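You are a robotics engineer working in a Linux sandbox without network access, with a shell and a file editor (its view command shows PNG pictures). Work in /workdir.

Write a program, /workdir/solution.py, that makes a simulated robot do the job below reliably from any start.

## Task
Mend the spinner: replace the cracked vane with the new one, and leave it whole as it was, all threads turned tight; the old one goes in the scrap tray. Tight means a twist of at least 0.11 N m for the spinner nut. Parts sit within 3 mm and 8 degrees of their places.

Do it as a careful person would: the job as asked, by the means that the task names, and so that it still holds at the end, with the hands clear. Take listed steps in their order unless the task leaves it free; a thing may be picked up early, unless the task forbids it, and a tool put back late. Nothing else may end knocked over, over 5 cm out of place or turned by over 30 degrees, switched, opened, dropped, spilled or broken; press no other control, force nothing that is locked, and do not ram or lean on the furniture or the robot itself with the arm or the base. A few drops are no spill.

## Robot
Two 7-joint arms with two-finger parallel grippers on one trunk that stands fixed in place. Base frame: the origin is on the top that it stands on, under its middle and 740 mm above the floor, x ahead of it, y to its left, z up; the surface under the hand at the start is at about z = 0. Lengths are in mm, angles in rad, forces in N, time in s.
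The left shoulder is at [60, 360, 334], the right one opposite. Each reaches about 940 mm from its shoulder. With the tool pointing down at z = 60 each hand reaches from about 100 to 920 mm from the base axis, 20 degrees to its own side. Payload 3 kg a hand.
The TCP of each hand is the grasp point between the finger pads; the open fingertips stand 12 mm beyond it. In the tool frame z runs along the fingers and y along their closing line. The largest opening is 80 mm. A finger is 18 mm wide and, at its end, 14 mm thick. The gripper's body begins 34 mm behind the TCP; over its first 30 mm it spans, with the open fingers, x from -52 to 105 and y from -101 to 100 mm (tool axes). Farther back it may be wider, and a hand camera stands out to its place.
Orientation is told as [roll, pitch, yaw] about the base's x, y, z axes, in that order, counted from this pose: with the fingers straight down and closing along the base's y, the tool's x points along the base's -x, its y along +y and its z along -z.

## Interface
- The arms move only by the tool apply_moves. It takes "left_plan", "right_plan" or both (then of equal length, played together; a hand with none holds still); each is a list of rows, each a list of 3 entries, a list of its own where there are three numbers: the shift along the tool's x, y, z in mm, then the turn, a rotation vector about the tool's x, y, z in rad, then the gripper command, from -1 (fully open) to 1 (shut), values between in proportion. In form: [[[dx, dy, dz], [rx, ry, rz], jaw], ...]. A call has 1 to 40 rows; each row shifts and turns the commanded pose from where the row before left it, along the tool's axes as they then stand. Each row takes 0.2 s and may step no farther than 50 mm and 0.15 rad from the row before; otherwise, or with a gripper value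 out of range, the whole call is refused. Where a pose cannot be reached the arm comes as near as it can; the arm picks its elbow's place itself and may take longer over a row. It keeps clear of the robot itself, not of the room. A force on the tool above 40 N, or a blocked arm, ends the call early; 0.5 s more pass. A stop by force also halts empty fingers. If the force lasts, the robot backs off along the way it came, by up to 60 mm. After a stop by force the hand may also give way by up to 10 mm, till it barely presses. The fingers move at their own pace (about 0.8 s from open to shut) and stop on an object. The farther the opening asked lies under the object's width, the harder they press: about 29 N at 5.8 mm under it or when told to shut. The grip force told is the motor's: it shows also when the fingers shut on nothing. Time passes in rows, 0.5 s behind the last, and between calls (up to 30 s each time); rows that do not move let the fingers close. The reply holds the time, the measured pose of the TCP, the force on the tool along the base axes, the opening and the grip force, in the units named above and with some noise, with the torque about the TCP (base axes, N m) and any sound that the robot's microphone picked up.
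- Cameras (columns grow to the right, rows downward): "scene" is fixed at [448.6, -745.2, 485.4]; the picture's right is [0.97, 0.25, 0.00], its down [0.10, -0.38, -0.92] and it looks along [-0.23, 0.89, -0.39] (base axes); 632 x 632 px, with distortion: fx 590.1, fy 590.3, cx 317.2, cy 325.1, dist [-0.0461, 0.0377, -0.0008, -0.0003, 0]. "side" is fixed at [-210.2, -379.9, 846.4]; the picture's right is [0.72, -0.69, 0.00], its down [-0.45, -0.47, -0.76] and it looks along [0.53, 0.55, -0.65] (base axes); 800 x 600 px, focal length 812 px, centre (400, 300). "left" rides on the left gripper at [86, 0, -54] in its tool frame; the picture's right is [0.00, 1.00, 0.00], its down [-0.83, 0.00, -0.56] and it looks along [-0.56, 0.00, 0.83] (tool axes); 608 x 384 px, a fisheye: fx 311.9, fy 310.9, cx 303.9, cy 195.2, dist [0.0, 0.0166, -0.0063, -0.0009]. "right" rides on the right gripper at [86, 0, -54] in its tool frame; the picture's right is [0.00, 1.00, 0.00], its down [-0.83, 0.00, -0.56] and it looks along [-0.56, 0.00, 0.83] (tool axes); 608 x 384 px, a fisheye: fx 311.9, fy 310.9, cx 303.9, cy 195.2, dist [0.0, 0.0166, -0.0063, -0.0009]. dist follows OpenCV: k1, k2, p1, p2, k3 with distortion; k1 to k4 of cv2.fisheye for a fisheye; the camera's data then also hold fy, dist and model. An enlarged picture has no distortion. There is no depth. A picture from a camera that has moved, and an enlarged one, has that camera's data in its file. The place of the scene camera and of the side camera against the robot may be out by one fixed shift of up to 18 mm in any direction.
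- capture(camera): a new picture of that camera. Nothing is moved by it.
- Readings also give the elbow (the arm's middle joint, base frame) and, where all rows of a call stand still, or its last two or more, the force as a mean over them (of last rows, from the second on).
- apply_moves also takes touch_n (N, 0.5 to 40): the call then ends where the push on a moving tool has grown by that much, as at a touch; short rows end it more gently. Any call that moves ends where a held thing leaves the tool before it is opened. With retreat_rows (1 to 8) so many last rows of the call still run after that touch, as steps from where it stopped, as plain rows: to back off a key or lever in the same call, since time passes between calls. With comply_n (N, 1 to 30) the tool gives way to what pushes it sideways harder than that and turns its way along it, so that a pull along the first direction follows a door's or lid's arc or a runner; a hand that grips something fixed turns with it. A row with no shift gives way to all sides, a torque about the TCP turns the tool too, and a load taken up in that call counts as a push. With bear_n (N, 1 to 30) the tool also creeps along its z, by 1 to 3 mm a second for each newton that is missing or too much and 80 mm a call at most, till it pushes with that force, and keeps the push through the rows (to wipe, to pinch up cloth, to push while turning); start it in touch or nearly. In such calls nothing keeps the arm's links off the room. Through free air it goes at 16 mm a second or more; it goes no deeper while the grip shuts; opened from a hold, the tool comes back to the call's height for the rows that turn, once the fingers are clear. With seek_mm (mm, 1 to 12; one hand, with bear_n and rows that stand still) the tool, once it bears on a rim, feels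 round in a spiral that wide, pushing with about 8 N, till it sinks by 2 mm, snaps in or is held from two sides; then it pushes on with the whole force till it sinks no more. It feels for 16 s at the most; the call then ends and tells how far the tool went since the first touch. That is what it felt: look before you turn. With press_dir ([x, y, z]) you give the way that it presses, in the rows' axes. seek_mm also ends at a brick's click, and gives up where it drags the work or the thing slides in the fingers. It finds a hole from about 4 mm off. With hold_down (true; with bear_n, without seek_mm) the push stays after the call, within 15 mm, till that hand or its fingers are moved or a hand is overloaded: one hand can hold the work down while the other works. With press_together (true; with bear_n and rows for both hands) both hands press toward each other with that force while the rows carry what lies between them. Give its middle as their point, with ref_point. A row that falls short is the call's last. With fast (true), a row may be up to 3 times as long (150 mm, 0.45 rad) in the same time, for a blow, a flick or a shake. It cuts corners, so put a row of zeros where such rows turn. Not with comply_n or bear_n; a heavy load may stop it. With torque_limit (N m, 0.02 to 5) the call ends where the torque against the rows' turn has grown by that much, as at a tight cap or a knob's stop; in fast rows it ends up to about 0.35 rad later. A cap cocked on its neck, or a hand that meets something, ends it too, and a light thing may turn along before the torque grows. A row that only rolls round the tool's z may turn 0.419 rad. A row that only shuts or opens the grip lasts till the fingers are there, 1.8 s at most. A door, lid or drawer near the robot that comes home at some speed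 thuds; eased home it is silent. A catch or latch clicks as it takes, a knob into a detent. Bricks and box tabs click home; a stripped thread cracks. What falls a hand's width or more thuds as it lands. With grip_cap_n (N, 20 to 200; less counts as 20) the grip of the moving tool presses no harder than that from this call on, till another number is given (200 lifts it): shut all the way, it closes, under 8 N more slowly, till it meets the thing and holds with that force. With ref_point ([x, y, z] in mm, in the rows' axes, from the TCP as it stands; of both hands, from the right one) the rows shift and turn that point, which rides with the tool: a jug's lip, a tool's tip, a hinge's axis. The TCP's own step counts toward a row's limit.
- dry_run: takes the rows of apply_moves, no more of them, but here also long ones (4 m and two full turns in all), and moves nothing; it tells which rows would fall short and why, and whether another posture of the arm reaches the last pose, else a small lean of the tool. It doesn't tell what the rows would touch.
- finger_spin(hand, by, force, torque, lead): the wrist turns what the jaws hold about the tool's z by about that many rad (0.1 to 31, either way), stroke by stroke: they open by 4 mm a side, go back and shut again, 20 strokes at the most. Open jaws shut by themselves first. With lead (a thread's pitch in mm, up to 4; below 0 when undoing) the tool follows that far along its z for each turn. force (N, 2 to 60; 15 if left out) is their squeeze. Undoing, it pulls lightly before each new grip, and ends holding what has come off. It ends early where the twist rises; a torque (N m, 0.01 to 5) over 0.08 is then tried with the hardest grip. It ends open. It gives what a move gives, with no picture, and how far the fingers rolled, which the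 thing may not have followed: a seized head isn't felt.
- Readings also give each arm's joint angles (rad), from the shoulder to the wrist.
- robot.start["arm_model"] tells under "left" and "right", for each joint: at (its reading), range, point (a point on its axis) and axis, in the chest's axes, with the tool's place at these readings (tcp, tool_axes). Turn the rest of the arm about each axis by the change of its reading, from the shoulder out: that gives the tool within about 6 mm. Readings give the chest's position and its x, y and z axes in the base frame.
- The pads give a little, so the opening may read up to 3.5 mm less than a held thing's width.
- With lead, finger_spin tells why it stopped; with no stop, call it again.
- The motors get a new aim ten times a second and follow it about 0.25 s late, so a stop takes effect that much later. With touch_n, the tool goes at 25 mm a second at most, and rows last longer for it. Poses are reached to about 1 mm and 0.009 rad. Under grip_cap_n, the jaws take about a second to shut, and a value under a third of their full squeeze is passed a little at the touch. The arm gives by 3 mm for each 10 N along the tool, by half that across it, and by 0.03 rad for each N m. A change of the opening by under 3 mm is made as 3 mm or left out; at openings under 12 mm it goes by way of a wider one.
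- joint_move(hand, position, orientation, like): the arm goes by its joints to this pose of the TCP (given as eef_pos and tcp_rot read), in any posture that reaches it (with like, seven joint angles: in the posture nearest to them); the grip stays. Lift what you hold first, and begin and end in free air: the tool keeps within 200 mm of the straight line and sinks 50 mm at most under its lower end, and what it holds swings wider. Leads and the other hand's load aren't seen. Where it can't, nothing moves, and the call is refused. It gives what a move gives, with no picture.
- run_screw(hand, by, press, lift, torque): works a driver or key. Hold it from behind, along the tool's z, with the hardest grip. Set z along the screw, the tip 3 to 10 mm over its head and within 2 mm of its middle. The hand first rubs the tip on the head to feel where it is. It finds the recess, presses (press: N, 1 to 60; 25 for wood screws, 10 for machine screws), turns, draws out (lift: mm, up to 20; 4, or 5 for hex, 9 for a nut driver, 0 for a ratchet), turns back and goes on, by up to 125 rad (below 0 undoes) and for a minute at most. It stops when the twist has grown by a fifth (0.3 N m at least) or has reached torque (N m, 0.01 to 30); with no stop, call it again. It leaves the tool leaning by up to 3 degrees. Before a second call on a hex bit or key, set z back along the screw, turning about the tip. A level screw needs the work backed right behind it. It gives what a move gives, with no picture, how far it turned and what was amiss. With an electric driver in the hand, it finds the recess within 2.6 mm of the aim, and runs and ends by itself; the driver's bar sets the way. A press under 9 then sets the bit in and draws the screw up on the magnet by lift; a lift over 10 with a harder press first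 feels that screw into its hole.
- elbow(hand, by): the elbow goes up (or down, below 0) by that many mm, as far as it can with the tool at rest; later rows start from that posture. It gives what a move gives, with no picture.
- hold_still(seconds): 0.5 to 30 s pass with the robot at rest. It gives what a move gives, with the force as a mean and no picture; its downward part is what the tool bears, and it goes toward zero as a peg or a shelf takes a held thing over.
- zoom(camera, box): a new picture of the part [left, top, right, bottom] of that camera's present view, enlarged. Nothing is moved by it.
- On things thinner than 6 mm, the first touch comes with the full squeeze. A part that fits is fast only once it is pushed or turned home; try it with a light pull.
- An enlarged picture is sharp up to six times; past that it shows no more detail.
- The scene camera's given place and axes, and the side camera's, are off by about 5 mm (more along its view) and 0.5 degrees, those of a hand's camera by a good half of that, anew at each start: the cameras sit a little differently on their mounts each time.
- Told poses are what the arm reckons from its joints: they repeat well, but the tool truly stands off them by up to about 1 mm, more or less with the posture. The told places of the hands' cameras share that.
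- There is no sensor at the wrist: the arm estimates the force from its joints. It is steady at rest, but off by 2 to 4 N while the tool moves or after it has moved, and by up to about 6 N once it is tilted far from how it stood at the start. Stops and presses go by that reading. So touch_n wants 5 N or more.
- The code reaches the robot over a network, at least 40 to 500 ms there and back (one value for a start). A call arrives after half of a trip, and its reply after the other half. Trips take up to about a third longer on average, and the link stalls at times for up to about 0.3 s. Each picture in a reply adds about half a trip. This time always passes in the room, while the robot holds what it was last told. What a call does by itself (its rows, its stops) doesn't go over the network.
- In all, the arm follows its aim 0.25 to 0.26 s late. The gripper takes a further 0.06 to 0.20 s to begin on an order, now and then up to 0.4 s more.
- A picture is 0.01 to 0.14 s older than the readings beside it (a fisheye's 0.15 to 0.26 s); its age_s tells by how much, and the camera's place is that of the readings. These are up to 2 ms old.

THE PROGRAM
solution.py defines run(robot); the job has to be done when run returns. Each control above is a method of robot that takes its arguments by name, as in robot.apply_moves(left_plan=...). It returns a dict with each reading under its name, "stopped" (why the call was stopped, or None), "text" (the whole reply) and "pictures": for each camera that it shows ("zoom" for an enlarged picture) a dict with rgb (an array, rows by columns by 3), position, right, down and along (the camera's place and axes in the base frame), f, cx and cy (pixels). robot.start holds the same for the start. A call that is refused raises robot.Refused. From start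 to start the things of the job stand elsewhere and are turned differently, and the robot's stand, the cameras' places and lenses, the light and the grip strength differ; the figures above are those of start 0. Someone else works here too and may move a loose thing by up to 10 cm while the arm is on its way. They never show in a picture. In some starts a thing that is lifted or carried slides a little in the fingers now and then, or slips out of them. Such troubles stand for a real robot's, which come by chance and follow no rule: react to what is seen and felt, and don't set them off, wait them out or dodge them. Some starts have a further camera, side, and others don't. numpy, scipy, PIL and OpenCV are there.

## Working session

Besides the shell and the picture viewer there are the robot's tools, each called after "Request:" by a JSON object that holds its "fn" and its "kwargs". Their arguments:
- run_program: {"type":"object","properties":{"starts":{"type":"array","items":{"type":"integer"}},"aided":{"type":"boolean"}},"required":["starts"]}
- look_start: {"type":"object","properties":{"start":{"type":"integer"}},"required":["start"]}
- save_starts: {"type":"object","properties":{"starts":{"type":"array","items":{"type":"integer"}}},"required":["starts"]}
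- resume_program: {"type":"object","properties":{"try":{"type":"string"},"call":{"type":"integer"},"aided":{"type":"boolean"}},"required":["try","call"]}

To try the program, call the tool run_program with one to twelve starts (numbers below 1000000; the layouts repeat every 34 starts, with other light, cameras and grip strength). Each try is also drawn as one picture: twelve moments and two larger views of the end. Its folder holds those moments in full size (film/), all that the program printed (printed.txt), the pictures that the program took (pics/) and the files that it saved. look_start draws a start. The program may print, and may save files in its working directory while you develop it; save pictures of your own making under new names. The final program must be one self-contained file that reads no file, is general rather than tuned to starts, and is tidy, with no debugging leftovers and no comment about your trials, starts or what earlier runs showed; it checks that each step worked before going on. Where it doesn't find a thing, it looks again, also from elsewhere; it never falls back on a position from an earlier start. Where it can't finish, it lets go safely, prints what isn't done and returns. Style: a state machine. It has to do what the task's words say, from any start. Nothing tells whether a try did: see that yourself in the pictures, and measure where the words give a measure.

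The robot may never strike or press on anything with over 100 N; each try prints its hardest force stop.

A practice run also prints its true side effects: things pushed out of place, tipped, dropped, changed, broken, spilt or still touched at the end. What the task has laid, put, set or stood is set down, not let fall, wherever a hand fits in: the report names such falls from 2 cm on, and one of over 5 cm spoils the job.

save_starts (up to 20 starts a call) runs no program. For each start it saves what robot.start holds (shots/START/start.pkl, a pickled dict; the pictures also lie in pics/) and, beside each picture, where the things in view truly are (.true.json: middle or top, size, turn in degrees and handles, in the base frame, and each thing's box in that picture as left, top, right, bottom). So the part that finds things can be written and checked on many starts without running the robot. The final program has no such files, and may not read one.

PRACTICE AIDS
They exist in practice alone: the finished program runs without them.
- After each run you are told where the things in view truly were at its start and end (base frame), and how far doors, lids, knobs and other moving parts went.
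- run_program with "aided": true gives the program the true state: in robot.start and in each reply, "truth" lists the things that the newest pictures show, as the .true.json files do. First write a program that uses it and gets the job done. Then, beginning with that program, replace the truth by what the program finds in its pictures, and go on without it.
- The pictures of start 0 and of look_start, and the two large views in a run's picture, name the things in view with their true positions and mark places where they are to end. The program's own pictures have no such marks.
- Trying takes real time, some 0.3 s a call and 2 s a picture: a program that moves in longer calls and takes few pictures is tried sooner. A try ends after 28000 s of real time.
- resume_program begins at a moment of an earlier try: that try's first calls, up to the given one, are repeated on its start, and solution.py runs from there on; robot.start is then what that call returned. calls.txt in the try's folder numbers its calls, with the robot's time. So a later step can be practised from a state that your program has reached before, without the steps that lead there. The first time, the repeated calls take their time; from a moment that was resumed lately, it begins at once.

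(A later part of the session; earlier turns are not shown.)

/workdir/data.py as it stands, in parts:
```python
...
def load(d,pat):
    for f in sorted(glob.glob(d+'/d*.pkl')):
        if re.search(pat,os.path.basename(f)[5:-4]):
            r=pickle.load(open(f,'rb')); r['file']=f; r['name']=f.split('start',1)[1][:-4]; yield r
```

```bash
cd /workdir && cat vt.py && for f in t7.py t8.py t9.py t10.py t11.py; do echo "=== $f"; cat $f; done; cat data.py
```

```text
for _f in ('motion','solids','view','models'): exec(open(f'/workdir/src/{_f}.py').read())
from data import *
np.set_printoptions(suppress=True,linewidth=200)
MOUNT=frame([86.3,0,-54.3],np.transpose([[0,1,0],[-.8267,0,-.5627],[-.5627,0,.8267]]))
def bgr(v,gamma=.7): return np.ascontiguousarray((255*(v.pic['rgb'][:,:,::-1]/255.)**gamma).astype(np.uint8))
def draw(v,pts,col=(0,0,255),im=None,r=16):
    im=bgr(v) if im is None else im
    for u in v.pixels(pts): cv2.circle(im,(int(u[0]*16),int(u[1]*16)),r,col,-1,cv2.LINE_AA,4)
    return im
def sheet(ims,cols,w,out='/workdir/my/s1.png'):
    rows=[]
    for i in range(0,len(ims),cols):
        r=[cv2.resize(x,(w,int(x.shape[0]*w/x.shape[1])),interpolation=cv2.INTER_AREA) for x in ims[i:i+cols]]
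        row=np.zeros((max(x.shape[0] for x in r),w*cols,3),np.uint8)
        for k,x in enumerate(r): row[:x.shape[0],k*w:k*w+w]=x
        rows.append(row)
    cv2.imwrite(out,np.vstack(rows))
def label(im,t,s=.8): cv2.putText(im,t,(4,int(26*s)),0,s,(0,0,255),2 if s>.6 else 1); return im

import os,pickle
CAL=pickle.load(open('/workdir/my/cal.pkl','rb'))
BIAS=np.array([.3,0,1.65])
def view(r,hide=True):
    tool=camera_pose(r['pic'])@inv(MOUNT)
    v=View(dict(r['pic'],position=r['pic']['position']+tool[:3,:3]@(CAL[os.path.dirname(r['file']),r['arm']]+BIAS))); v.tool=tool
    if hide: v.hide(fingers(float(r['opening'])),tool)
    return v
NAMES=dict(nut=('spinner nut',14),washer=('thrust washer',9),green=('green vane',40),spacer=('vane spacer',14),cracked=('cracked vane',40),new=('new vane',40),red=('red vane',40),foot=('spinner foot',216),board=('vane board',24),tray=('scrap tray',8),leaflet=('spinner leaflet',266))
def truth(r,part):
    t=r['truth'][NAMES[part][0]]; return turned(rad(t['yaw'])*UP,np.array(t['centre'])-NAMES[part][1]/2*UP)
def masked(v):
    im=bgr(v); c,_=cv2.findContours(np.uint8(v.clear<1),cv2.RETR_LIST,cv2.CHAIN_APPROX_NONE); cv2.drawContours(im,c,-1,(0,255,255),1); return im
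def show(v,shape,pose,im=None,r=14): return draw(v,carry(pose,v.outline(shape,pose)[0]),im=masked(v) if im is None else im,r=r)
=== t7.py
from vt import *
import time
def err(p,T,per=np.pi): return [*(p-T)[:2,3],np.degrees(wrap(yaw_of(p)-yaw_of(T),per))]
for d in runs():
    r=list(load(d,'^survey'))[-1]; v=view(r); v.hide(FIXTURES,np.eye(4)); t0=time.time(); out=[]
    def two(shape,hue,c,span,yaws,T,slack,g=4):
        s,p=v.search(shape,HUES[hue],spun(c,yaws),span,g)[0]
        fine=np.degrees(yaw_of(p))+(np.arange(-6,7,1.5) if len(yaws)>1 else np.zeros(1))
        s2,p=v.search(shape,HUES[hue],spun(p[:3,3],fine),20,g/2)[0]
        p,q=refine([v],shape,p,slack,reaches=(4,3,2,2))
        out.append('%5.1f %5.1f %5.1f (%.2f %.2f %.2f)'%(*err(p,T,np.pi if len(yaws)>1 else 1e-9),s,s2,q)); return p
    flat=[5,5,0,0,0,.05]
    L=two(LEAFLET,'pale',(470,50,0),130,np.arange(-15,16,3),truth(r,'leaflet')@turned([0,0,np.pi/2])@frame([-96,0,0]),flat); v.hide(LEAFLET,L)
    B=two(BOARD,'wood',(320,300,0),200,np.arange(-90,90,6),truth(r,'board')@turned([0,0,np.pi/2]),flat)
    F=two(FOOT,'black',(260,50,0),220,[0],truth(r,'foot'),flat)
    G=two(VANE,'green',F[:3,3]+150*UP,8,np.arange(-90,90,3),truth(r,'green'),flat,2)
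    v.hide(FOOT,F)
    for z in (42,96,150): v.hide(VANE,G@frame((z-150)*UP))
    T=two(TRAY,'shade',(320,-200,0),200,np.arange(-90,90,5),truth(r,'tray'),flat,3)
    N=two(VANE,'blue',B[:3,3]+9*UP,160,np.arange(-90,90,6),truth(r,'new'),flat,2)
    print(d[-3:],'|'.join(out),'%.1f'%(time.time()-t0))
=== t8.py
from vt import *
def err(p,T,per=np.pi): return [*(p-T)[:2,3],np.degrees(wrap(yaw_of(p)-yaw_of(T),per))]
for d in runs():
    out=[]
    for r in (list(load(d,'^start'))[-1],list(load(d,'^survey'))[-1]):
        v=view(r); v.hide(FIXTURES,np.eye(4)); T=truth(r,'leaflet')@turned([0,0,np.pi/2])@frame([-96,0,0])
        for shape in (LEAFLET,Shape(Box((0, 40), (-210, 210), (-3, 0), pose=turned((0, rad(-57), 0))))):
            s,p=v.search(shape,HUES['pale'],spun((470,50,0),np.arange(-15,16,3)),130,4)[0]
            s2,p=v.search(shape,HUES['pale'],spun(p[:3,3],np.degrees(yaw_of(p))+np.arange(-4,5,1)),30,3)[0]
            p,q=refine([v],LEAFLET,p,[5,5,0,0,0,.05],reaches=(8,5,4,3))
            out.append('%5.0f %5.0f %5.1f (%.2f %.2f %.2f)'%(*err(p,T),s,s2,q))
    print(d[-3:],'|'.join(out))
=== t9.py
from vt import *
import time,sys
rng=np.random.default_rng(0)
def shifts(spans,grain,axes=np.eye(3)): return [frame(s) for s in lattice(spans,grain)@axes.T]
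res={}
for d in runs():
  for r in load(d,'^(full|hover|at|put)_(nut|washer|spacer|green|new)'):
    kind,part=r['tag'].split('_'); T=truth(r,part)
    if T[2,3]>12: continue
    v=view(r); s=SH[part]; vane=s is VANE; t0=time.time(); H=HUES[HUE[part]]
    if kind=='full':
        g=T[:3,3]+[*rng.uniform(-70,70,2),0]
        c=v.search(s,H,spun(g,np.arange(-90,90,6) if vane else [0]),120,2,3)
        c=[v.search(s,H,spun(p[:3,3],np.degrees(yaw_of(p))+(np.arange(-8,9,2) if vane else np.zeros(1))),20,1)[0] for _,p in c]
        c.sort(key=lambda x:-x[0]); sc,p=c[0]; other=max([a for a,b in c if norm((b-p)[:2,3])>15]+[0]); q=other
    else:
        g=T[:3,3]+[*rng.uniform(-6,6,2),0]
        sc,p=v.search(s,H,spun(g,np.degrees(yaw_of(T))+(np.arange(-9,10,2) if vane else np.zeros(1))),12,.5)[0]
        p=v.best_of(s,p,shifts([2,2,0],.3),.3)
        p,q=refine([v],s,p,[1,1,.3,.005,.005,.03*vane])
    e=(p-T)[:3,3]; ya=heading(np.arctan2(-v.tool[0,1],v.tool[1,1])); e=[e@ya,e@np.cross(UP,ya),e[2]]
    res.setdefault(r['tag'],[]).append([*e,np.degrees(wrap(yaw_of(p)-yaw_of(T),np.pi))*vane,sc,q,time.time()-t0])
    if norm(e)>3.5 or sc<.3: print(r['name'],np.round(res[r['tag']][-1],2))
for k,a in sorted(res.items()):
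    a=np.array(a); print('%-14s'%k,len(a),np.median(a,0).round(2),a.std(0).round(2)[:4],'min',a.min(0).round(2)[4:6],'max',a.max(0).round(2)[5])
=== t10.py
from vt import *
import time,sys
rng=np.random.default_rng(0)
res={}
BELOW=dict(new='red',spacer='new',green='spacer',washer='green',nut='washer')
for d in runs():
  for r in load(d,'^(hover|at|beside|fitted)_(nut|washer|spacer|green|new|cracked)'):
    kind,part=r['tag'].rsplit('_',1); T=truth(r,'foot'); Tp=truth(r,part)
    if 'beside' not in kind and norm((Tp-T)[:2,3])>5: continue
    v=view(r); t0=time.time()
    if 'beside' in kind: v.hide(SH[part],Tp)
    if kind=='fitted' and SH[part] is VANE or kind=='hover' and SH[part] is VANE or r['tag'] in('at_spacer','at_cracked'): continue
    top=BELOW[part] if kind=='beside' else part
    p=frame(T[:3,3]+[*rng.uniform(-3,3,2),0])
    ring=Shape(SH[top].solids[0]); both=Shape(*TIP.solids,*placed(ring,frame(SEAT[top]*UP)))
    p=v.best_of(both,p,shifts([5,5,0],.3),.3); p0,sc=refine([v],both,p,[1,1,.15,0,0,0],reaches=(.5,.4,.3,.25))
    if r['arm']=='left':
        p=v.best_of(FLAT,frame(T[:3,3]+[*rng.uniform(-3,3,2),0]),shifts([6,6,0],.25),.25,.4)
        p,q=refine([v],FLAT,p,[1,1,0,0,0,0],reaches=(.3,.25,.2),faint=.3)
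    elif top=='nut': p,q=p0,sc
    else:
        p=v.best_of(TIP,p0,shifts([1.2,1.2,0],.15),.2)
        p,q=refine([v],TIP,p,[1,1,.15,0,0,0],reaches=(.3,.25,.2))
    e=(p-T)[:3,3]; ya=heading(np.arctan2(-v.tool[0,1],v.tool[1,1])); e=[e@ya,e@np.cross(UP,ya),e[2]]
    res.setdefault(r['tag'],[]).append([*e,sc,q,norm((p-p0)[:2,3]),time.time()-t0])
    if norm(e)>2.2: print(r['name'],np.round(res[r['tag']][-1],2))
for k,a in sorted(res.items()):
    a=np.array(a); print('%-18s'%k,len(a),np.median(a,0).round(2),a.std(0).round(2)[:2],'min',a.min(0).round(2)[3:5],'max',a.max(0).round(2)[4:6])
=== t11.py
from vt import *
import time,sys
GZ=dict(nut=13.4,washer=13.4,spacer=16.5,green=41,new=41,cracked=41); H=dict(nut=14,washer=9,spacer=14)
rng=np.random.default_rng(1)
def turns(pivot,axis,angles): return [frame(pivot)@turned(a*axis)@frame(-pivot) for a in angles]
res={}
for d in runs():
  for r in load(d,'^(held|carried|aligned|full_beside)_'):
    kind,part=r['tag'].rsplit('_',1); Tp=truth(r,part); v=view(r); t0=time.time(); s=SH[part]; vane=s is VANE
    if norm((Tp-v.tool)[:3,3])>60 or (kind=='aligned' and vane) or (kind=='full_beside' and not vane): continue
    ya=heading(np.arctan2(-v.tool[0,1],v.tool[1,1])); ax=v.tool[:3,:3]
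    p=turned(UP*(yaw_of(Tp)+rng.uniform(-.15,.15)),v.tool[:3,3]-GZ[part]*UP-ya*2*(r['arm']=='left' or vane)+ax@[rng.uniform(-3,3),0,rng.uniform(-3,3)])
    top=Shape(Tube(10.75,36,40,.3,5,1)) if vane else s
    p=v.best_of(top,p,shifts([7,0,7],.4,ax),.4)
    if vane:
        c=carry(p,40*UP)
        p=v.best_of(s,p,[a@b for a in turns(c,ax[:,1],rad(np.arange(-15,16,1.5))) for b in turns(c,p[:3,2],rad(np.arange(-15,16,1)))],.6)
    p,q=refine([v],s,p,[2,2,2,.05,.05,.05*vane])
    e=(p-Tp)[:3,3]; e=[e@ya,e@np.cross(UP,ya),e[2]]
    res.setdefault(r['tag'],[]).append([*e,np.degrees(p[:3,2]@ya),np.degrees(p[:3,2]@np.cross(UP,ya)),np.degrees(wrap(yaw_of(p)-yaw_of(Tp)))*vane,q,r['truth'][NAMES[part][0]]['tilt'],time.time()-t0])
    if norm(e)>3 or abs(res[r['tag']][-1][3])>4: print(r['name'],np.round(res[r['tag']][-1],2))
for k,a in sorted(res.items()):
    a=np.array(a); print('%-18s'%k,len(a),np.median(a,0).round(1),a.std(0).round(1)[:6],'min',a.min(0).round(2)[6])
import pickle,glob,os,re,numpy as np
def runs(pat='01[01]'): return [d for d in sorted(glob.glob(f'/workdir/runs/{pat}_start*')) if len(glob.glob(d+'/d*.pkl'))>20]
def load(d,pat):
    for f in sorted(glob.glob(d+'/d*.pkl')):
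        if re.search(pat,os.path.basename(f)[5:-4]):
            r=pickle.load(open(f,'rb')); r['file']=f; r['name']=f.split('start',1)[1][:-4]; yield r
```

View /workdir/start0/pics/000_scene.png

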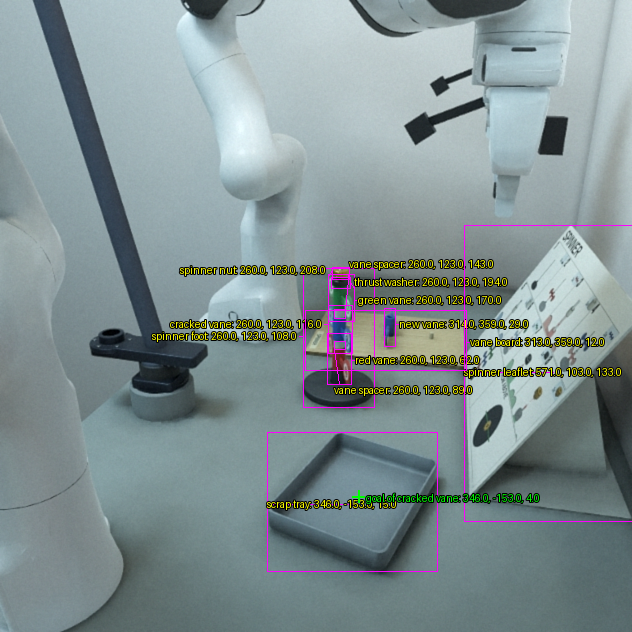

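View /workdir/start0/pics/000_side.png

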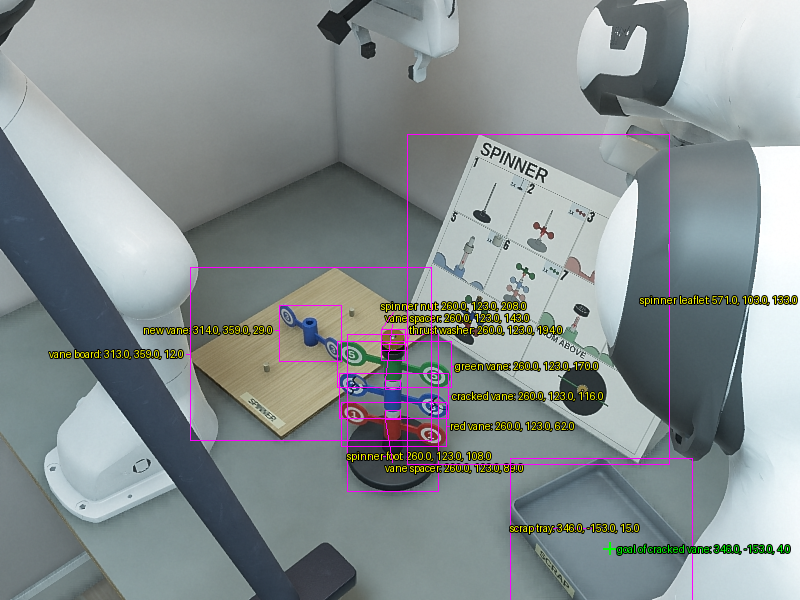

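```bash
cd /workdir && ls shots runs | head -80 && python3 - <<'E'
import json,glob,numpy as np
for s in range(24):
    T={}
    for f in glob.glob(f'shots/{s}/pics/*.true.json'):
        d=json.load(open(f))
        d=d if isinstance(d,list) else d.get('things',d)
        for t in d:
            if 'centre' in t: T[t['name']]=t
    if not T: continue
    print(s,' | '.join('%s %s %s'%(n[:9],np.round(T[n]['centre'][:2]).astype(int).tolist(),round(T[n].get('yaw',0))) for n in ('spinner foot','vane board','new vane','scrap tray','spinner leaflet') if n in T))
E
```

```text
runs:
003_start0
004_start0
005_start0
006_start0
007_start0
008_start0
008_start1
008_start2
008_start3
009_start0
009_start2
010_start0
010_start1
010_start12
010_start17
010_start19
010_start2
010_start3
010_start9
011_start1
011_start10
011_start11
011_start13
011_start14
011_start15
011_start3
011_start4
011_start5
011_start6
011_start7
011_start8

shots:
0
1
10
11
12
13
14
15
16
17
18
19
2
20
21
22
23
3
4
5
6
7
8
9
0 spinner f [260, 123] -63 | vane boar [313, 359] -88 | new vane [314, 359] -87 | scrap tra [346, -153] -104 | spinner l [571, 103] -88
1 spinner f [141, 106] -147 | new vane [312, 339] -91 | spinner l [553, 69] -91
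2 spinner f [240, 89] -108 | vane boar [322, 350] -90 | new vane [323, 350] -90 | spinner l [569, 84] -90
3 spinner f [299, 27] -114 | new vane [323, 324] -89 | spinner l [574, 64] -89
4 spinner f [204, 71] -126 | new vane [316, 349] -89 | scrap tra [344, -210] -79 | spinner l [568, 89] -89
5 spinner f [204, 32] -112 | new vane [296, 325] -86 | spinner l [561, 78] -86
6 spinner f [200, 71] -107 | new vane [296, 308] -85 | scrap tra [317, -212] -99 | spinner l [563, 63] -85
7 spinner f [240, 86] -97 | new vane [311, 314] -87 | scrap tra [318, -193] -97 | spinner l [568, 59] -88
8 spinner f [176, 124] -113 | vane boar [312, 335] -89 | new vane [312, 335] -89 | spinner l [563, 74] -89
9 spinner f [299, 78] -41 | new vane [320, 367] -93 | spinner l [549, 86] -94
10 spinner f [281, 0] -146 | vane boar [313, 354] -90 | new vane [313, 354] -90 | spinner l [558, 87] -90
11 spinner f [227, 20] -28 | new vane [339, 329] -94 | spinner l [565, 45] -94
12 spinner f [126, 30] -86 | new vane [313, 315] -88 | spinner l [570, 59] -88
13 spinner f [221, 78] -89 | vane boar [314, 310] -89 | new vane [315, 310] -89 | spinner l [565, 48] -89
14 spinner f [254, 28] -115 | new vane [342, 345] -98 | spinner l [549, 48] -98
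15 spinner f [345, 107] -53 | vane boar [306, 339] -88 | new vane [306, 338] -88 | scrap tra [342, -209] -87 | spinner l [561, 80] -88
16 spinner f [242, 113] -84 | new vane [314, 311] -87 | spinner l [572, 57] -87
17 spinner f [353, 11] -48 | new vane [309, 268] -87 | scrap tra [306, -220] -95 | spinner l [567, 13] -88
18 spinner f [202, 34] -51 | new vane [299, 332] -90 | scrap tra [322, -193] -97 | spinner l [545, 66] -90
19 spinner f [310, -6] -83 | vane boar [315, 278] -90 | new vane [315, 278] -89 | scrap tra [347, -235] -94 | spinner l [563, 14] -90
20 spinner f [329, 115] -53 | vane boar [341, 396] -97 | new vane [341, 396] -97 | spinner l [552, 101] -97
21 spinner f [184, 100] -55 | vane boar [331, 354] -94 | new vane [331, 354] -94 | spinner l [556, 70] -95
22 spinner f [206, 109] -118 | vane boar [335, 345] -95 | new vane [336, 344] -95 | spinner l [555, 57] -96
23 spinner f [185, 23] -116 | new vane [306, 352] -87 | spinner l [563, 97] -88
```

```bash
cd /workdir && cat mock.py kin.py lg.py; sed -n 1,60p runs/011_start5/log.txt | cut -c1-260
```

```text
"""kinematic stand-in for the robot, to catch slips in the logic"""
import sys, os, pickle, json, glob, numpy as np, copy
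from scipy.spatial.transform import Rotation as Rot
sys.path.insert(0,'/workdir')
from lib0 import rot_of, rpy_of
from kin import layout, Kin
class Mock:
    class Refused(Exception): pass
    def __init__(s, sn):
        s.start=pickle.load(open(f'/workdir/shots/{sn}/start.pkl','rb')); s.t=0
        os.chdir('/workdir'); T=layout(sn); T0=layout(0); os.makedirs('/tmp/mock',exist_ok=True); os.chdir('/tmp/mock')
        for n in T0: T.setdefault(n,T0[n])
        s.T=T; s.start['truth']=s.truth()
        s.p={h:np.array(s.start[h+'_eef_pos'],float) for h in ('left','right')}; s.R={h:rot_of(s.start[h+'_tcp_rot']) for h in s.p}
        s.K={h:Kin(s.start['arm_model'][h]) for h in s.p}; s.q={h:s.K[h].q0 for h in s.p}
        s.o={h:80 for h in s.p}; s.held={h:None for h in s.p}
    def truth(s): return copy.deepcopy(list(s.T.values()))
    def reply(s):
        r=dict(clock=s.t,stopped=None,text='',truth=s.truth(),pictures={})
        for h in s.p: r.update({h+'_eef_pos':s.p[h].round(1).tolist(),h+'_tcp_rot':rpy_of(s.R[h]).round(3).tolist(),h+'_ft_force':[0,0,0],h+'_moment':[0,0,0],h+'_opening':s.o[h],h+'_grip_force':0,h+'_joint angles':s.q[h].tolist()})
        return r
    def apply_moves(s,left_plan=None,right_plan=None,**kw):
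        for h,plan in (('left',left_plan),('right',right_plan)):
            if plan is None: continue
            assert 1<=len(plan)<=40
            json.dumps(plan)
            for d,w,j in plan:
                assert np.linalg.norm(d)<=50 and (np.linalg.norm(w)<=.15 or (w[0]==w[1]==0 and abs(w[2])<=.419)) and -1<=j<=1,(d,w,j)
                y0=rpy_of(s.R[h])[2]; dp=s.R[h]@d; s.p[h]=s.p[h]+dp; s.R[h]=s.R[h]@Rot.from_rotvec(w).as_matrix(); s.t+=.2
                s.q[h],ok=s.K[h].ik(s.p[h],s.R[h],s.q[h],margin=.02,it=20)
                if not ok: print('unreachable',h,s.p[h].round(),rpy_of(s.R[h]).round(2),s.q[h].round(2))
                if s.held[h]:
                    t=s.T[s.held[h]]; t['centre']=(np.array(t['centre'])+dp).tolist(); t['yaw']+=np.degrees(rpy_of(s.R[h])[2]-y0)
                s.o[h]=40*(1-j)
                if j<.9: s.held[h]=None
                elif not s.held[h]:
                    c=[(np.linalg.norm(np.array(t['centre'])+[0,0,t['size'][2]/2]-s.p[h]),n) for n,t in s.T.items() if 'centre' in t and 'foot' not in n]
                    if min(c)[0]<9: s.held[h]=min(c)[1]
        s.t+=.5; return s.reply()
    def capture(s,camera): return dict(pictures={camera:dict(rgb=np.zeros((2,2,3)))},truth=s.truth(),text='')
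    def zoom(s,camera,box):
        assert box[0]<box[2] and box[1]<box[3],box
        return dict(pictures={'zoom':dict(rgb=np.zeros((2,2,3)))},truth=s.truth(),text='')
    def dry_run(s,**kw): return dict(text='')
    def hold_still(s,**kw): return s.reply()
    def finger_spin(s,**kw): return s.reply()
for sn in sys.argv[1:]:
    m=Mock(int(sn)); g={}; exec(open('/workdir/solution.py').read(),g); g['run'](m); print(sn,m.t)
from lib0 import *
import pickle, json, glob
class Kin:
    def __init__(s, m, chest=(0,0,334.)):
        s.q0=np.array(m['at']); s.lo,s.hi=np.array(m['range']).T
        s.pt=np.array(m['point'])+chest; s.ax=np.array(m['axis']); s.ax/=np.linalg.norm(s.ax,axis=1)[:,None]
        s.tcp=np.array(m['tcp'])+chest; s.R=Rot.from_matrix(np.array(m['tool_axes']).T).as_matrix()
    def fk(s,q):
        R=np.eye(3); t=np.zeros(3); P=[];A=[]
        Ms=Rot.from_rotvec(s.ax*(q-s.q0)[:,None]).as_matrix()
        for i in range(7):
            P.append(R@s.pt[i]+t); A.append(R@s.ax[i])
            t=t+R@(s.pt[i]-Ms[i]@s.pt[i]); R=R@Ms[i]
        return R@s.tcp+t,R@s.R,np.array(P),np.array(A)
    def ik(s,p,R,q,margin=0.05,it=60):
        q=q.copy()
        for _ in range(it):
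            pp,RR,P,A=s.fk(q)
            e=np.r_[(p-pp)/300,Rot.from_matrix(R@RR.T).as_rotvec()]
            if np.abs(e).max()<1e-3: return q,True
            J=np.r_[np.cross(A,pp-P).T/300,A.T]
            e*=min(1,0.3/np.linalg.norm(e))
            w=np.ones(7)
            for k in range(2):
                dq=(J*w).T@np.linalg.solve((J*w)@(J*w).T+1e-4*np.eye(6),e)*w
                bad=((q+dq>s.hi-margin)|(q+dq<s.lo+margin))&(w>0)
                if not bad.any() or k: break
                w[bad]=0.02
            q=np.clip(q+dq,s.lo+margin,s.hi-margin)
        return q,False
def layout(sn):
    T={}
    for f in glob.glob(f'shots/{sn}/pics/*.true.json'):
        for t in json.load(open(f))['things']: T[t['name']]=t
    return T
def tilted(az,th,inside):
    """hand stands out toward azimuth az, leaning by th"""
    return down(az,th) if inside else down(az+np.pi,-th)
import sys,re
for l in open(sys.argv[1]):
    l=re.sub(r"q \[[^\]]*\]","",l.rstrip()) if len(sys.argv)<3 else l.rstrip()
    l=l.replace('spinner ','').replace(' vane','').replace(', ',' ').replace('the commanded pose is now the measured one','')
    print(l[:230])
#7 2.7 l rest [399.8, 400.3, 400.3] [-0.005, 0.523, -0.005] F [0.4, -1.6, -1.8] M -0.12 o 80.0 0.0 q [0.1, -0.3, -0.1, 2.2, -0.1, 1.8, -0.1] 
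      >> vane board [296, 325, 12, -86, 0]
#9 dry right every row is in reach {'stopped': None, 'every row is in reach': ''}
#10 5.8 r over [329.7, 40.4, 399.8] [0.0, 0.592, -0.002] F [-1.1, -1.9, 0.5] M 0.01 o 80.0 0.1 q [0.4, 0.0, 0.4, 1.9, 0.4, 1.7, 0.8] 
#13 8.4 r over [204.4, 31.0, 249.4] [0.0, -0.002, -0.482] F [0.4, -0.4, 0.7] M 0.05 o 40.1 0.0 q [0.4, -0.4, 0.8, 2.6, 0.4, 0.9, 1.4] 
#16 10.7 r down nut [203.8, 31.8, 214.5] [0.0, -0.002, -0.482] F [0.1, -2.1, -1.8] M 0.14 o 40.1 0.0 q [0.4, -0.3, 0.8, 2.6, 0.3, 0.7, 1.5] 
#18 11.8 r shut [203.9, 32.2, 214.7] [0.0, -0.002, -0.482] F [0.9, -0.2, -1.5] M 0.07 o 25.1 32.8 q [0.4, -0.3, 0.8, 2.6, 0.3, 0.7, 1.5] 
#19 14.0 r break [203.9, 32.1, 214.8] [0.0, -0.002, -0.243] F [0.2, -1.6, -1.0] M -0.11 o 25.1 32.8 q [0.4, -0.3, 0.8, 2.6, 0.3, 0.7, 1.2] 
      >> spinner nut [204, 32, 208, -99, 0]
#20 16.9 r undo [204.4, 32.8, 215.5] [0.0, 0.002, -1.759] F [0.0, 1.3, -1.1] M 0.0 o 25.1 33.1 q [1.1, -0.2, 0.2, 2.6, 0.1, 0.7, -3.3] 
      >> spinner nut [204, 32, 208, 175, 0]
#21 23.7 r undo [204.4, 32.4, 216.5] [0.0, -0.002, -1.758] F [0.1, -1.4, -0.8] M 0.02 o 25.1 33.1 q [1.1, -0.2, 0.2, 2.6, 0.0, 0.7, -3.3] 
      >> spinner nut [204, 32, 209, 101, 0]
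#22 30.3 r undo [204.5, 32.3, 217.1] [0.0, 0.002, -1.756] F [0.5, 0.1, -1.1] M -0.08 o 25.1 33.5 q [1.1, -0.2, 0.2, 2.6, 0.1, 0.7, -3.3] 
      >> spinner nut [204, 32, 210, 29, 0]
#23 36.9 r undo [204.4, 32.0, 217.4] [0.0, -0.002, -1.759] F [1.1, -2.3, -1.4] M 0.0 o 25.3 33.2 q [1.1, -0.2, 0.1, 2.6, 0.0, 0.7, -3.3] 
      >> spinner nut [204, 32, 211, -44, 0]
#24 43.7 r undo [204.7, 32.6, 218.8] [0.0, 0.0, -1.756] F [1.2, -1.5, 0.0] M 0.11 o 25.1 32.7 q [1.1, -0.2, 0.2, 2.6, 0.0, 0.7, -3.3] 
      >> spinner nut [204, 32, 212, -117, 0]
#25 50.3 r undo [204.3, 32.4, 219.7] [0.0, 0.005, -1.757] F [1.4, 2.3, -0.4] M -0.04 o 25.1 33.0 q [1.1, -0.2, 0.1, 2.6, 0.0, 0.7, -3.3] 
      >> spinner nut [204, 32, 212, 170, 0]
#26 56.9 r undo [204.2, 31.9, 220.0] [0.0, 0.0, -1.756] F [-0.1, -0.5, 0.0] M 0.05 o 25.3 32.7 q [1.1, -0.2, 0.1, 2.6, 0.0, 0.7, -3.3] 
      >> spinner nut [204, 32, 213, 97, 0]
#27 63.4 r undo [204.2, 32.1, 220.5] [-0.002, -0.002, -1.757] F [0.1, -2.1, -1.6] M -0.03 o 25.3 32.9 q [1.1, -0.2, 0.1, 2.6, 0.0, 0.7, -3.3] 
      >> spinner nut [204, 32, 214, 24, 0]
#29 64.3 r pull [204.1, 32.1, 223.0] [-0.002, 0.0, -1.761] F [-0.4, -1.9, -1.7] M -0.11 o 25.3 33.3 q [1.1, -0.2, 0.1, 2.6, 0.0, 0.7, -3.3] 
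      >> spinner nut [204, 32, 216, 24, 0]
      in hand nut [  0.1  -0.1 -14. ] tilt 0 relyaw -55
#30 65.8 r lift [204.1, 32.2, 244.7] [-0.002, 0.0, -1.761] F [0.1, -1.1, -1.4] M -0.03 o 25.3 33.4 q [1.1, -0.3, 0.1, 2.6, 0.0, 0.8, -3.3] 
      >> spinner nut [204, 33, 238, 24, 0]
      in hand nut [ -0.8  -0.2 -13.7] tilt 0 relyaw -55
#32 74.5 r over [540.5, -344.4, 255.1] [-0.002, -0.002, 0.005] F [0.6, -1.9, -2.0] M -0.03 o 25.3 33.1 q [-0.1, -0.1, 0.1, 2.4, 0.0, 0.8, 0.0] 
      >> spinner nut [540, -344, 249, 125, 0]
#33 76.3 r over [540.8, -343.5, 48.3] [-0.002, -0.002, 0.007] F [-0.7, -1.3, -0.6] M 0.03 o 25.3 32.5 q [-0.1, 0.4, 0.1, 2.4, -0.2, 0.3, 0.1] 
      >> spinner nut [541, -343, 42, 125, 0]
      in hand nut [ -0.8   0.5 -13.3] tilt 0 relyaw -55
#36 78.9 r set [541.6, -344.7, 13.2] [-0.002, -0.002, -0.004] F [-0.4, -1.0, -0.5] M 0.03 o 25.3 32.5 q [-0.1, 0.5, 0.1, 2.4, -0.2, 0.2, 0.2] ["stopped in row 5 (right hand): the force on the tool changed by as much as was asked; the commanded pose now lies on
      >> spinner nut [541, -345, 7, 124, 0]
#37 79.8 r open [541.6, -344.7, 13.2] [-0.002, -0.002, -0.004] F [-0.5, -1.1, -1.1] M 0.02 o 40.3 0.0 q [-0.1, 0.5, 0.1, 2.4, -0.2, 0.2, 0.2] 
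#38 81.0 r up [539.7, -345.6, 63.1] [0.001, 0.005, -0.002] F [0.3, -1.0, -1.1] M 0.02 o 40.3 0.0 q [-0.1, 0.3, 0.1, 2.4, -0.1, 0.4, 0.1] 
#40 85.9 r over [202.6, 29.7, 251.9] [0.0, -0.002, 0.223] F [0.8, -1.6, -1.8] M 0.06 o 40.3 0.1 q [0.4, -0.4, 0.9, 2.6, 0.4, 0.9, 0.7] 
#43 88.6 r down washer [202.7, 30.4, 205.1] [0.002, -0.002, 0.223] F [1.1, -0.4, -0.9] M 0.14 o 40.3 0.0 q [0.3, -0.3, 1.0, 2.6, 0.4, 0.7, 0.7] 
#45 89.7 r shut [202.4, 31.1, 205.1] [0.003, -0.001, 0.225] F [0.5, 2.1, -1.0] M 0.12 o 27.0 32.9 q [0.3, -0.3, 1.0, 2.6, 0.4, 0.7, 0.7] 
#46 91.9 r lift [202.5, 29.6, 246.2] [0.002, -0.001, 0.223] F [0.9, -2.2, -1.0] M -0.07 o 26.8 32.8 q [0.3, -0.4, 0.9, 2.6, 0.4, 0.9, 0.7] 
      >> thrust washer [204, 30, 236, -113, 0]
      in hand washer [  2.5  -0.2 -14.7] tilt 0 relyaw 54
#48 97.0 r over [485.4, -380.0, 48.6] [0.0, 0.005, 0.007] F [-1.7, -0.9, -1.8] M -0.15 o 26.8 33.3 q [-0.1, 0.3, 0.1, 2.6, -0.1, 0.2, 0.0] 
      >> thrust washer [487, -380, 38, -125, 0]
      in hand washer [  1.6   0.  -15.1] tilt 0 relyaw 55
#51 99.3 r set [483.6, -380.7, 15.1] [0.002, -0.002, 0.0] F [-0.7, -1.3, 0.9] M -0.04 o 27.0 32.8 q [-0.1, 0.4, 0.0, 2.6, -0.1, 0.1, 0.0] 
      >> thrust washer [485, -381, 5, -125, 0]
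#52 100.2 r open [483.4, -380.9, 13.9] [0.002, -0.002, 0.002] F [-0.1, -1.0, -1.5] M 0.12 o 42.0 0.1 q [-0.1, 0.4, 0.0, 2.6, -0.1, 0.1, 0.0] 
#53 101.4 r up [484.5, -380.4, 64.2] [0.002, -0.002, 0.002] F [0.4, -1.2, -1.4] M 0.02 o 42.0 0.0 q [-0.1, 0.2, 0.1, 2.6, -0.1, 0.3, -0.0] 
#55 104.3 r rest [400.3, -399.6, 400.7] [0.002, 0.522, -0.002] F [-1.7, -2.4, -0.7] M -0.13 o 42.0 0.0 q [-0.2, -0.3, 0.1, 2.2, -0.0, 1.8, -0.1] 
left az -21.297354049033764 delta 0.7026459509662402
#56 107.5 l over [205.0, 31.2, 250.6] [0.0, 0.787, -0.377] F [-1.1, -0.5, -0.7] M 0.03 o 35.1 0.0 q [0.5, -0.0, 0.4, 2.4, 0.4, 1.5, 0.4] 
#59 110.7 l down green [204.9, 31.6, 191.3] [-0.002, 0.785, -0.376] F [-1.0, -1.3, 0.9] M 0.02 o 35.1 0.0 q [0.5, 0.1, 0.4, 2.4, 0.4, 1.4, 0.4] 
#61 112.0 l shut [204.9, 31.6, 191.1] [-0.002, 0.785, -0.376] F [-1.0, -1.2, 0.9] M 0.02 o 21.1 33.1 q [0.5, 0.1, 0.4, 2.4, 0.4, 1.4, 0.4] 
#62 115.8 l lift [205.3, 32.1, 272.3] [-0.002, 0.784, -0.377] F [-0.8, 0.3, -3.6] M -0.08 o 21.1 33.0 q [0.5, -0.1, 0.4, 2.3, 0.4, 1.6, 0.4] 
      >> green vane [204, 32, 251, -112, 0]
```

```bash
cd /workdir && python3 lg.py runs/011_start5/log.txt | sed -n 60,85p; echo ...; python3 lg.py runs/011_start13/log.txt | grep -n -B6 -A14 '^#12[2-4] ' | head -60; for d in runs/011_start*; do grep -h ' spin ' $d/log.txt | sed 's/.*q \[[^]]*\]//' | cut -c1-250; done
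```

```text
      >> green [204 32 251 -112 0]
      in hand green [ -0.2  -0.2 -41.3] tilt 0 relyaw 89
#64 118.8 l over [406.9 375.9 290.5] [0.002 0.789 0.321] F [-0.3 -1.2 -0.6] M -0.05 o 0.0 25.9  ['heard: thud' 'stopped in row 12 (left hand): the held thing left the tool; ']
      >> green [380 331 29 -95 0]
QUIT over failed stopped in row 12 (left hand): the held thing left the tool; 
...
107-      >> new [222 78 242 -89 0]
108-#117 193.3 l on [223.4 77.5 136.3] [0.003 0.785 -0.002] F [-1.8 1.3 2.7] M -0.03 o 21.1 33.8 
109-      >> new [221 78 116 -89 0]
110-      in hand new [ -2.4   0.5 -40.3] tilt 0 relyaw -89
111-#119 194.8 l open [223.4 77.5 136.3] [0.004 0.784 -0.002] F [-1.3 1.2 -1.6] M -0.04 o 35.1 0.1 
112-#120 196.3 l up [223.0 78.1 250.2] [-0.009 0.782 -0.009] F [-1.4 -0.3 -2.5] M -0.19 o 35.1 0.0 
113:#122 199.5 l over [358.0 241.8 74.1] [-0.004 0.789 0.159] F [-1.6 1.0 -2.0] M -0.11 o 31.1 0.0 
114-      >> spacer [392 254 16 -77 0]
115-      >> spacer [403 258 16 -76 1]
116-      >> spacer [413 262 16 -75 0]
117-#125 203.1 l over [415.2 262.3 74.8] [-0.004 0.789 0.161] F [-1.1 -0.1 -2.2] M -0.04 o 31.1 0.1  ['the left wrist leant on something up to 12 N']
118-      >> spacer [425 267 16 -76 0]; leaflet [568 45 133 -90 0]
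119-#128 204.0 l over [426.9 267.1 75.5] [0.005 0.784 0.173] F [-1.6 -0.5 -2.4] M -0.17 o 31.1 0.0 
120-#131 206.9 l down spacer [426.4 266.8 31.8] [0.005 0.78 0.175] F [-1.7 -0.6 -0.6] M -0.19 o 31.1 0.2  ["stopped in row 5 (left hand): the force on the tool changed by as much as was asked; the commanded pose now lies on the row's 
121-      >> green [431 356 29 -67 2]; leaflet [574 35 133 -91 0]
122-#133 208.3 l shut [426.5 266.9 31.8] [0.005 0.78 0.175] F [-1.8 -0.2 -1.7] M -0.19 o 16.7 33.9 
123-      >> green [430 356 29 -67 1]
124-#134 209.8 l lift [426.7 267.1 55.2] [-0.005 0.789 0.168] F [-1.9 -0.8 -3.3] M -0.2 o 16.7 34.1 
125-      >> spacer [425 266 39 -76 1]; green [430 357 29 -67 0]
126-      in hand spacer [ -1.9  -0.8 -23.2] tilt 1 relyaw -86
127-#136 213.5 l over [252.7 78.7 248.3] [0.003 0.787 -0.004] F [-1.5 0.2 -2.7] M 0.08 o 16.7 34.0 
 ['fingers rolled: 2.496', 'strokes: 2']
 ['fingers rolled: 2.496', 'strokes: 2']
 ['fingers rolled: 2.496', 'strokes: 2']
 ['fingers rolled: 0.733', 'strokes: 2', 'stopped: the twist at the wrist rose to the torque asked for']
 ['fingers rolled: 0.838', 'strokes: 2', 'stopped: the twist at the wrist rose to the torque asked for']
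 ['fingers rolled: 2.496', 'strokes: 2']
 ['fingers rolled: 2.496', 'strokes: 2']
 ['fingers rolled: 0.716', 'strokes: 2', 'stopped: the twist at the wrist rose to the torque asked for']
 ['fingers rolled: 1.1', 'strokes: 3', 'stopped: the twist at the wrist rose to the torque asked for']
 ['fingers rolled: 2.077', 'strokes: 3', 'stopped: the twist at the wrist rose to the torque asked for']
```

```bash
cd /workdir && ls runs/011_start3 | grep -v '^d[0-9]'; for s in 3 4 1; do echo == $s; python3 lg.py runs/011_start$s/log.txt | tail -22 | cut -c1-200; done; cat runs/011_start3/calls.txt | tail -8 | cut -c1-200
```

```text
calls.txt
film
film.png
log.txt
pics
printed.txt
solution.py
== 3
#201 324.2 r do [299.0 27.0 223.7] [0.005 -0.002 -2.066] F [-0.8 1.5 2.8] M 0.12 o 24.8 32.1 
      >> nut [299 27 211 45 0]
#202 330.8 r do [299.3 27.4 223.1] [0.005 0.002 -2.063] F [-2.9 0.9 0.0] M -0.09 o 24.8 31.6 
      >> nut [299 27 210 120 0]
#203 337.6 r do [299.6 27.3 222.7] [0.003 -0.002 -2.065] F [-0.5 2.8 0.9] M 0.04 o 24.6 31.6 
      >> nut [299 27 209 -167 0]
#204 339.3 r do [299.3 26.4 222.2] [0.0 0.004 2.217] F [1.4 1.6 0.4] M 0.22 o 24.6 32.3 
      >> nut [299 27 209 79 0]
#206 347.3 r spin [298.5 27.2 221.6] [-0.004 0.0 -0.285] F [0.5 0.6 2.1] M 0.21 o 38.8 0.1  ['fingers rolled: 2.496' 'strokes: 2']
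      >> nut [299 27 208 -64 0]
#208 348.8 r shut [298.5 27.2 221.6] [-0.004 0.0 -0.285] F [0.5 0.7 2.1] M 0.21 o 24.6 31.5 
#209 350.0 r more [298.5 27.2 221.6] [-0.003 0.0 -0.311] F [0.2 0.8 2.4] M 0.02 o 24.6 32.1 
#210 351.1 r more [298.5 27.3 221.6] [-0.003 0.0 -0.342] F [0.1 0.7 1.9] M 0.23 o 24.6 31.9 
      >> nut [299 27 208 -67 0]
#211 352.4 r more [298.5 27.3 221.6] [-0.004 0.0 -0.368] F [0.7 0.6 2.0] M 0.25 o 24.6 31.9 
      >> nut [299 27 208 -69 0]
#212 353.5 r more [298.5 27.3 221.6] [-0.003 0.0 -0.4] F [0.8 0.6 1.6] M 0.13 o 24.6 32.1 
#213 354.7 r more [298.5 27.3 221.6] [-0.003 0.0 -0.431] F [0.6 0.5 1.6] M 0.13 o 24.6 32.6 
      >> nut [299 27 208 -72 0]
#215 355.9 r open [298.5 27.3 221.6] [-0.003 0.0 -0.431] F [0.6 0.5 1.5] M 0.13 o 39.6 0.0 
#216 356.8 r up [298.4 26.9 250.9] [-0.001 0.0 -0.431] F [0.3 0.7 2.1] M 0.05 o 39.6 0.1 
#218 359.3 r over [329.7 39.7 399.9] [0.0 0.588 0.002] F [1.2 0.5 -0.3] M 0.22 o 39.6 0.1 
== 4
      >> nut [203 71 210 -59 0]
#201 369.3 r do [203.3 71.7 215.0] [-0.002 0.002 -1.834] F [-0.2 0.6 -0.1] M 0.21 o 25.0 33.9 
      >> nut [203 71 210 14 0]
#202 376.2 r do [203.3 71.9 214.1] [0.0 -0.002 -1.836] F [-0.8 1.4 -1.3] M 0.27 o 25.2 34.2 
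      >> nut [203 71 209 86 0]
#203 383.0 r do [203.2 71.5 213.7] [-0.001 0.0 -1.834] F [-1.2 1.4 -1.5] M -0.05 o 25.2 34.1 
      >> nut [203 71 208 164 0]
#204 384.8 r do [203.7 71.1 213.7] [0.002 0.002 2.442] F [-0.3 -3.2 -0.6] M -0.04 o 25.2 34.1 
      >> nut [204 71 208 49 0]
#206 393.4 r spin [202.6 70.9 213.3] [0.0 -0.002 -0.054] F [1.4 0.3 -0.6] M 0.01 o 39.5 0.1  ['fingers rolled: 2.496' 'strokes: 2']
      >> foot [203 71 108 -129 0]; red [203 71 62 -129 0]; low spacer [203 71 89 -129 0]; new [203 71 116 -129 0]; spacer [203 72 143 -129 0]; green [203 71 170 -129 0]; nut [203 71 208 -2 0]
#208 395.1 r shut [202.6 70.9 213.3] [0.0 -0.002 -0.052] F [1.6 0.5 -0.5] M 0.05 o 24.4 34.1 
#209 396.5 r more [202.5 70.9 213.3] [0.0 -0.002 -0.066] F [0.7 0.0 -0.6] M 0.38 o 24.4 33.7 
#210 398.0 r more [202.5 71.0 213.3] [-0.002 -0.002 -0.1] F [0.5 -0.4 -0.5] M 0.42 o 24.4 33.9 
      >> thrust washer [203 71 194 -130 0]
#211 399.3 r more [202.4 71.1 213.3] [0.0 -0.002 -0.129] F [0.6 0.1 -0.5] M 0.31 o 24.6 34.2 
      >> foot [203 71 108 -131 0]; red [203 71 62 -131 0]; low spacer [203 71 89 -131 0]; new [203 71 116 -131 0]; spacer [203 72 143 -131 0]; green [203 71 170 -131 0]; nut [203 71 208 -4 0]
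#212 400.7 r more [202.4 71.1 213.3] [0.0 -0.002 -0.164] F [0.2 -0.1 -0.6] M 0.6 o 24.6 34.4 
#213 402.0 r more [202.4 71.1 213.3] [0.0 -0.003 -0.191] F [-0.4 -0.2 -1.1] M 0.59 o 24.8 33.9 
#215 403.6 r open [202.4 71.2 213.2] [0.0 -0.004 -0.199] F [-0.1 -1.1 -1.3] M 0.27 o 39.9 0.1 
#216 404.7 r up [202.6 70.9 250.9] [0.002 -0.004 -0.199] F [-0.3 0.1 -1.9] M 0.14 o 39.9 0.0 
#218 407.5 r over [330.5 40.0 399.8] [-0.004 0.595 -0.002] F [-0.3 -1.3 -0.1] M -0.18 o 39.9 0.1 
== 1
      >> green [427 382 64 -76 0]
      in hand green [ -3.3   0.1 -41.7] tilt 0 relyaw -89
#67 123.9 l set [430.3 383.1 51.1] [-0.002 0.784 0.229] F [0.9 -0.2 0.7] M 0.04 o 21.1 31.8 
      >> green [428 382 29 -76 0]
#68 125.1 l open [430.3 382.9 49.8] [-0.002 0.784 0.23] F [1.2 -0.1 -1.2] M 0.02 o 35.1 0.1 
#69 126.3 l up [428.3 382.1 100.0] [-0.002 0.782 0.228] F [0.1 -0.6 -0.2] M -0.19 o 35.1 0.0 
#71 130.4 l over [143.2 103.2 250.3] [0.005 0.789 -0.995] F [0.3 0.3 -1.2] M 0.12 o 31.1 0.1 
#74 135.2 l down spacer [142.7 103.4 152.8] [-0.002 0.782 -0.998] F [1.6 1.2 -1.5] M 0.21 o 31.1 0.0 
#76 136.5 l shut [142.7 103.3 153.0] [0.0 0.782 -0.998] F [1.6 1.2 -1.0] M 0.21 o 17.2 31.9 
#77 140.9 l lift [143.4 103.6 247.6] [-0.006 0.791 -1.002] F [1.4 1.6 -1.1] M -0.01 o 17.2 32.1 
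      >> spacer [141 107 238 -147 1]
      in hand spacer [ -4.2  -0.2 -16.6] tilt 1 relyaw -90
#79 145.2 l over [352.2 268.9 60.5] [0.0 0.787 0.133] F [0.7 -0.7 -0.1] M -0.09 o 17.2 32.0 
      >> spacer [348 268 50 -82 0]
      in hand spacer [ -4.3  -0.3 -17.5] tilt 0 relyaw -90
#82 147.5 l set [354.9 268.4 26.2] [0.0 0.781 0.133] F [-1.0 -0.3 3.6] M 0.07 o 17.2 31.4 
      >> spacer [351 268 16 -82 0]
#83 148.5 l open [354.0 268.6 25.2] [0.0 0.781 0.133] F [0.1 -0.7 0.1] M -0.02 o 31.1 0.1 
#84 149.7 l up [351.7 268.3 76.4] [0.0 0.781 0.133] F [-0.3 -0.9 -0.1] M -0.29 o 31.1 0.0 
#86 152.6 l rest [400.7 400.7 399.6] [-0.004 0.527 0.002] F [0.4 0.1 -1.6] M -0.08 o 31.1 0.0 
#87 156.4 r over [153.9 79.9 296.7] [0.01 0.773 1.828] F [-0.2 -3.2 1.1] M 0.17 o 34.8 0.0 
QUIT over failed None
212 353.5 s apply_moves
213 354.7 s apply_moves
214 354.8 s zoom
215 355.9 s apply_moves
216 356.8 s apply_moves
217 356.9 s zoom
218 359.3 s apply_moves
219 359.4 s capture
```

```bash
cd /workdir && python3 - <<'E'
import pickle,numpy as np
np.set_printoptions(suppress=True,precision=1,linewidth=160)
s=pickle.load(open('shots/12/start.pkl','rb'))
print([k for k in s])
for h in ('left','right'):
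    m=s['arm_model'][h]
    print(h,{k:np.array(v) for k,v in m.items()})
    print(s[h+'_eef_pos'],s[h+'_tcp_rot'])
print({k:v for k,v in s['pictures']['left'].items() if k!='rgb'})
E
grep -h ' dry ' runs/*/log.txt | sort | uniq -c | sort -rn | cut -c1-300 | head; grep -rh -i "fall short\|out of reach\|short" runs/00*/printed.txt | head -8 | cut -c1-400
```

```text
['stopped', 'text', 'clock', 'left_eef_pos', 'left_tcp_rot', 'left_ft_force', 'left_moment', 'left_opening', 'left_grip_force', 'left_joint angles', 'left_elbow', 'right_eef_pos', 'right_tcp_rot', 'right_ft_force', 'right_moment', 'right_opening', 'right_grip_force', 'right_joint angles', 'right_elbow', 'chest position', 'chest axes', 'pictures', 'arm_model']
left {'at': array([ 0.1, -0. ,  0.1,  1.8,  0. ,  1.3,  0.1]), 'range': array([[-2.9,  2.9],
       [-1.7,  1.7],
       [-2.9,  2.9],
       [ 0.1,  3. ],
       [-2.9,  2.9],
       [-0.6,  3.1],
       [-3.6,  2.1]]), 'point': array([[ 60. , 360. ,   0. ],
       [ 60. , 360. ,   0. ],
       [ 58.7, 360.1, 316. ],
       [140.3, 348.1, 316.4],
       [528.6, 291.1, 300. ],
       [528.6, 291.1, 300. ],
       [615.6, 278.4, 192.9]]), 'axis': array([[ 0. ,  0. , -1. ],
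       [ 0.1,  1. ,  0. ],
       [ 0. , -0. , -1. ],
       [ 0.1,  1. ,  0. ],
       [-1. ,  0.1,  0.3],
       [ 0.1,  1. ,  0. ],
       [ 0. , -0. ,  1. ]]), 'slides': array([False, False, False, False, False, False, False]), 'tcp': array([615.6, 278.4,  92.9]), 'tool_axes': array([[-1.,  0.,  0.],
       [ 0.,  1.,  0.],
       [-0.,  0., -1.]])}
[615.7, 278.4, 426.8] [0.0, 0.0, 0.0]
right {'at': array([ 0.1, -0.3,  0.2,  2.1,  0.1,  1.4,  0.3]), 'range': array([[-2.9,  2.9],
       [-1.7,  1.7],
       [-2.9,  2.9],
       [ 0.1,  3. ],
       [-2.9,  2.9],
       [-0.6,  3.1],
       [-3.6,  2.1]]), 'point': array([[  60. , -360. ,    0. ],
       [  60. , -360. ,    0. ],
       [ -41. , -373.8,  299.1],
       [  33.4, -349.6,  325.4],
       [ 409.1, -235.2,  325.8],
       [ 409.1, -235.2,  325.8],
       [ 493.6, -210.5,  218.8]]), 'axis': array([[ 0. ,  0. ,  1. ],
       [-0.1,  1. ,  0. ],
       [-0.3, -0. ,  0.9],
       [-0.3,  1. , -0.1],
       [ 0.9,  0.3, -0.2],
       [-0.3,  1. ,  0. ],
       [-0. ,  0. , -1. ]]), 'slides': array([False, False, False, False, False, False, False]), 'tcp': array([ 493.5, -210.5,  118.8]), 'tool_axes': array([[-1.,  0.,  0.],
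       [ 0.,  1.,  0.],
       [-0.,  0., -1.]])}
[493.7, -210.5, 452.8] [0.0, 0.0, 0.0]
{'position': array([528.9, 278.6, 481.5]), 'right': array([-0.,  1.,  0.]), 'down': array([ 0.8, -0. ,  0.6]), 'along': array([ 0.6,  0. , -0.8]), 'f': 311.9, 'cx': 303.9, 'cy': 195.2, 'fy': 310.9, 'dist': array([ 0.,  0., -0., -0.]), 'model': 'fisheye', 'age_s': 0.182}
     12 #9 dry right every row is in reach {'stopped': None, 'every row is in reach': ''}
      3 #9 dry right right hand would fall short: row 18, 19, 20, 21 (row 18: joint 2, 4 at its end (1 is at the shoulder); short by 33.0 mm and 0.035 rad; no clear posture reaches the last pose from here) {'stopped': None, 'right hand would fall short': 'row 18, 19, 20, 21 (row 18: joint 2, 4 at it
      2 #9 dry right right hand would fall short: row 15, 16, 17, 18 (row 15: joint 2, 4 at its end (1 is at the shoulder); short by 33.0 mm and 0.035 rad; no clear posture reaches the last pose from here) {'stopped': None, 'right hand would fall short': 'row 15, 16, 17, 18 (row 15: joint 2, 4 at it
      1 #9 dry right right hand would fall short: row 20, 21, 22, 23 (row 20: joint 2, 4 at its end (1 is at the shoulder); short by 33.0 mm and 0.035 rad; no clear posture reaches the last pose from here) {'stopped': None, 'right hand would fall short': 'row 20, 21, 22, 23 (row 20: joint 2, 4 at it
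      1 #9 dry right right hand would fall short: row 19, 20, 21, 22 (row 19: joint 2, 4 at its end (1 is at the shoulder); short by 33.0 mm and 0.035 rad; no clear posture reaches the last pose from here) {'stopped': None, 'right hand would fall short': 'row 19, 20, 21, 22 (row 19: joint 2, 4 at it
      1 #9 dry right right hand would fall short: row 18, 19, 20, 21 (row 18: joint 2, 4 at its end (1 is at the shoulder); short by 34.0 mm and 0.035 rad; no clear posture reaches the last pose from here) {'stopped': None, 'right hand would fall short': 'row 18, 19, 20, 21 (row 18: joint 2, 4 at it
```

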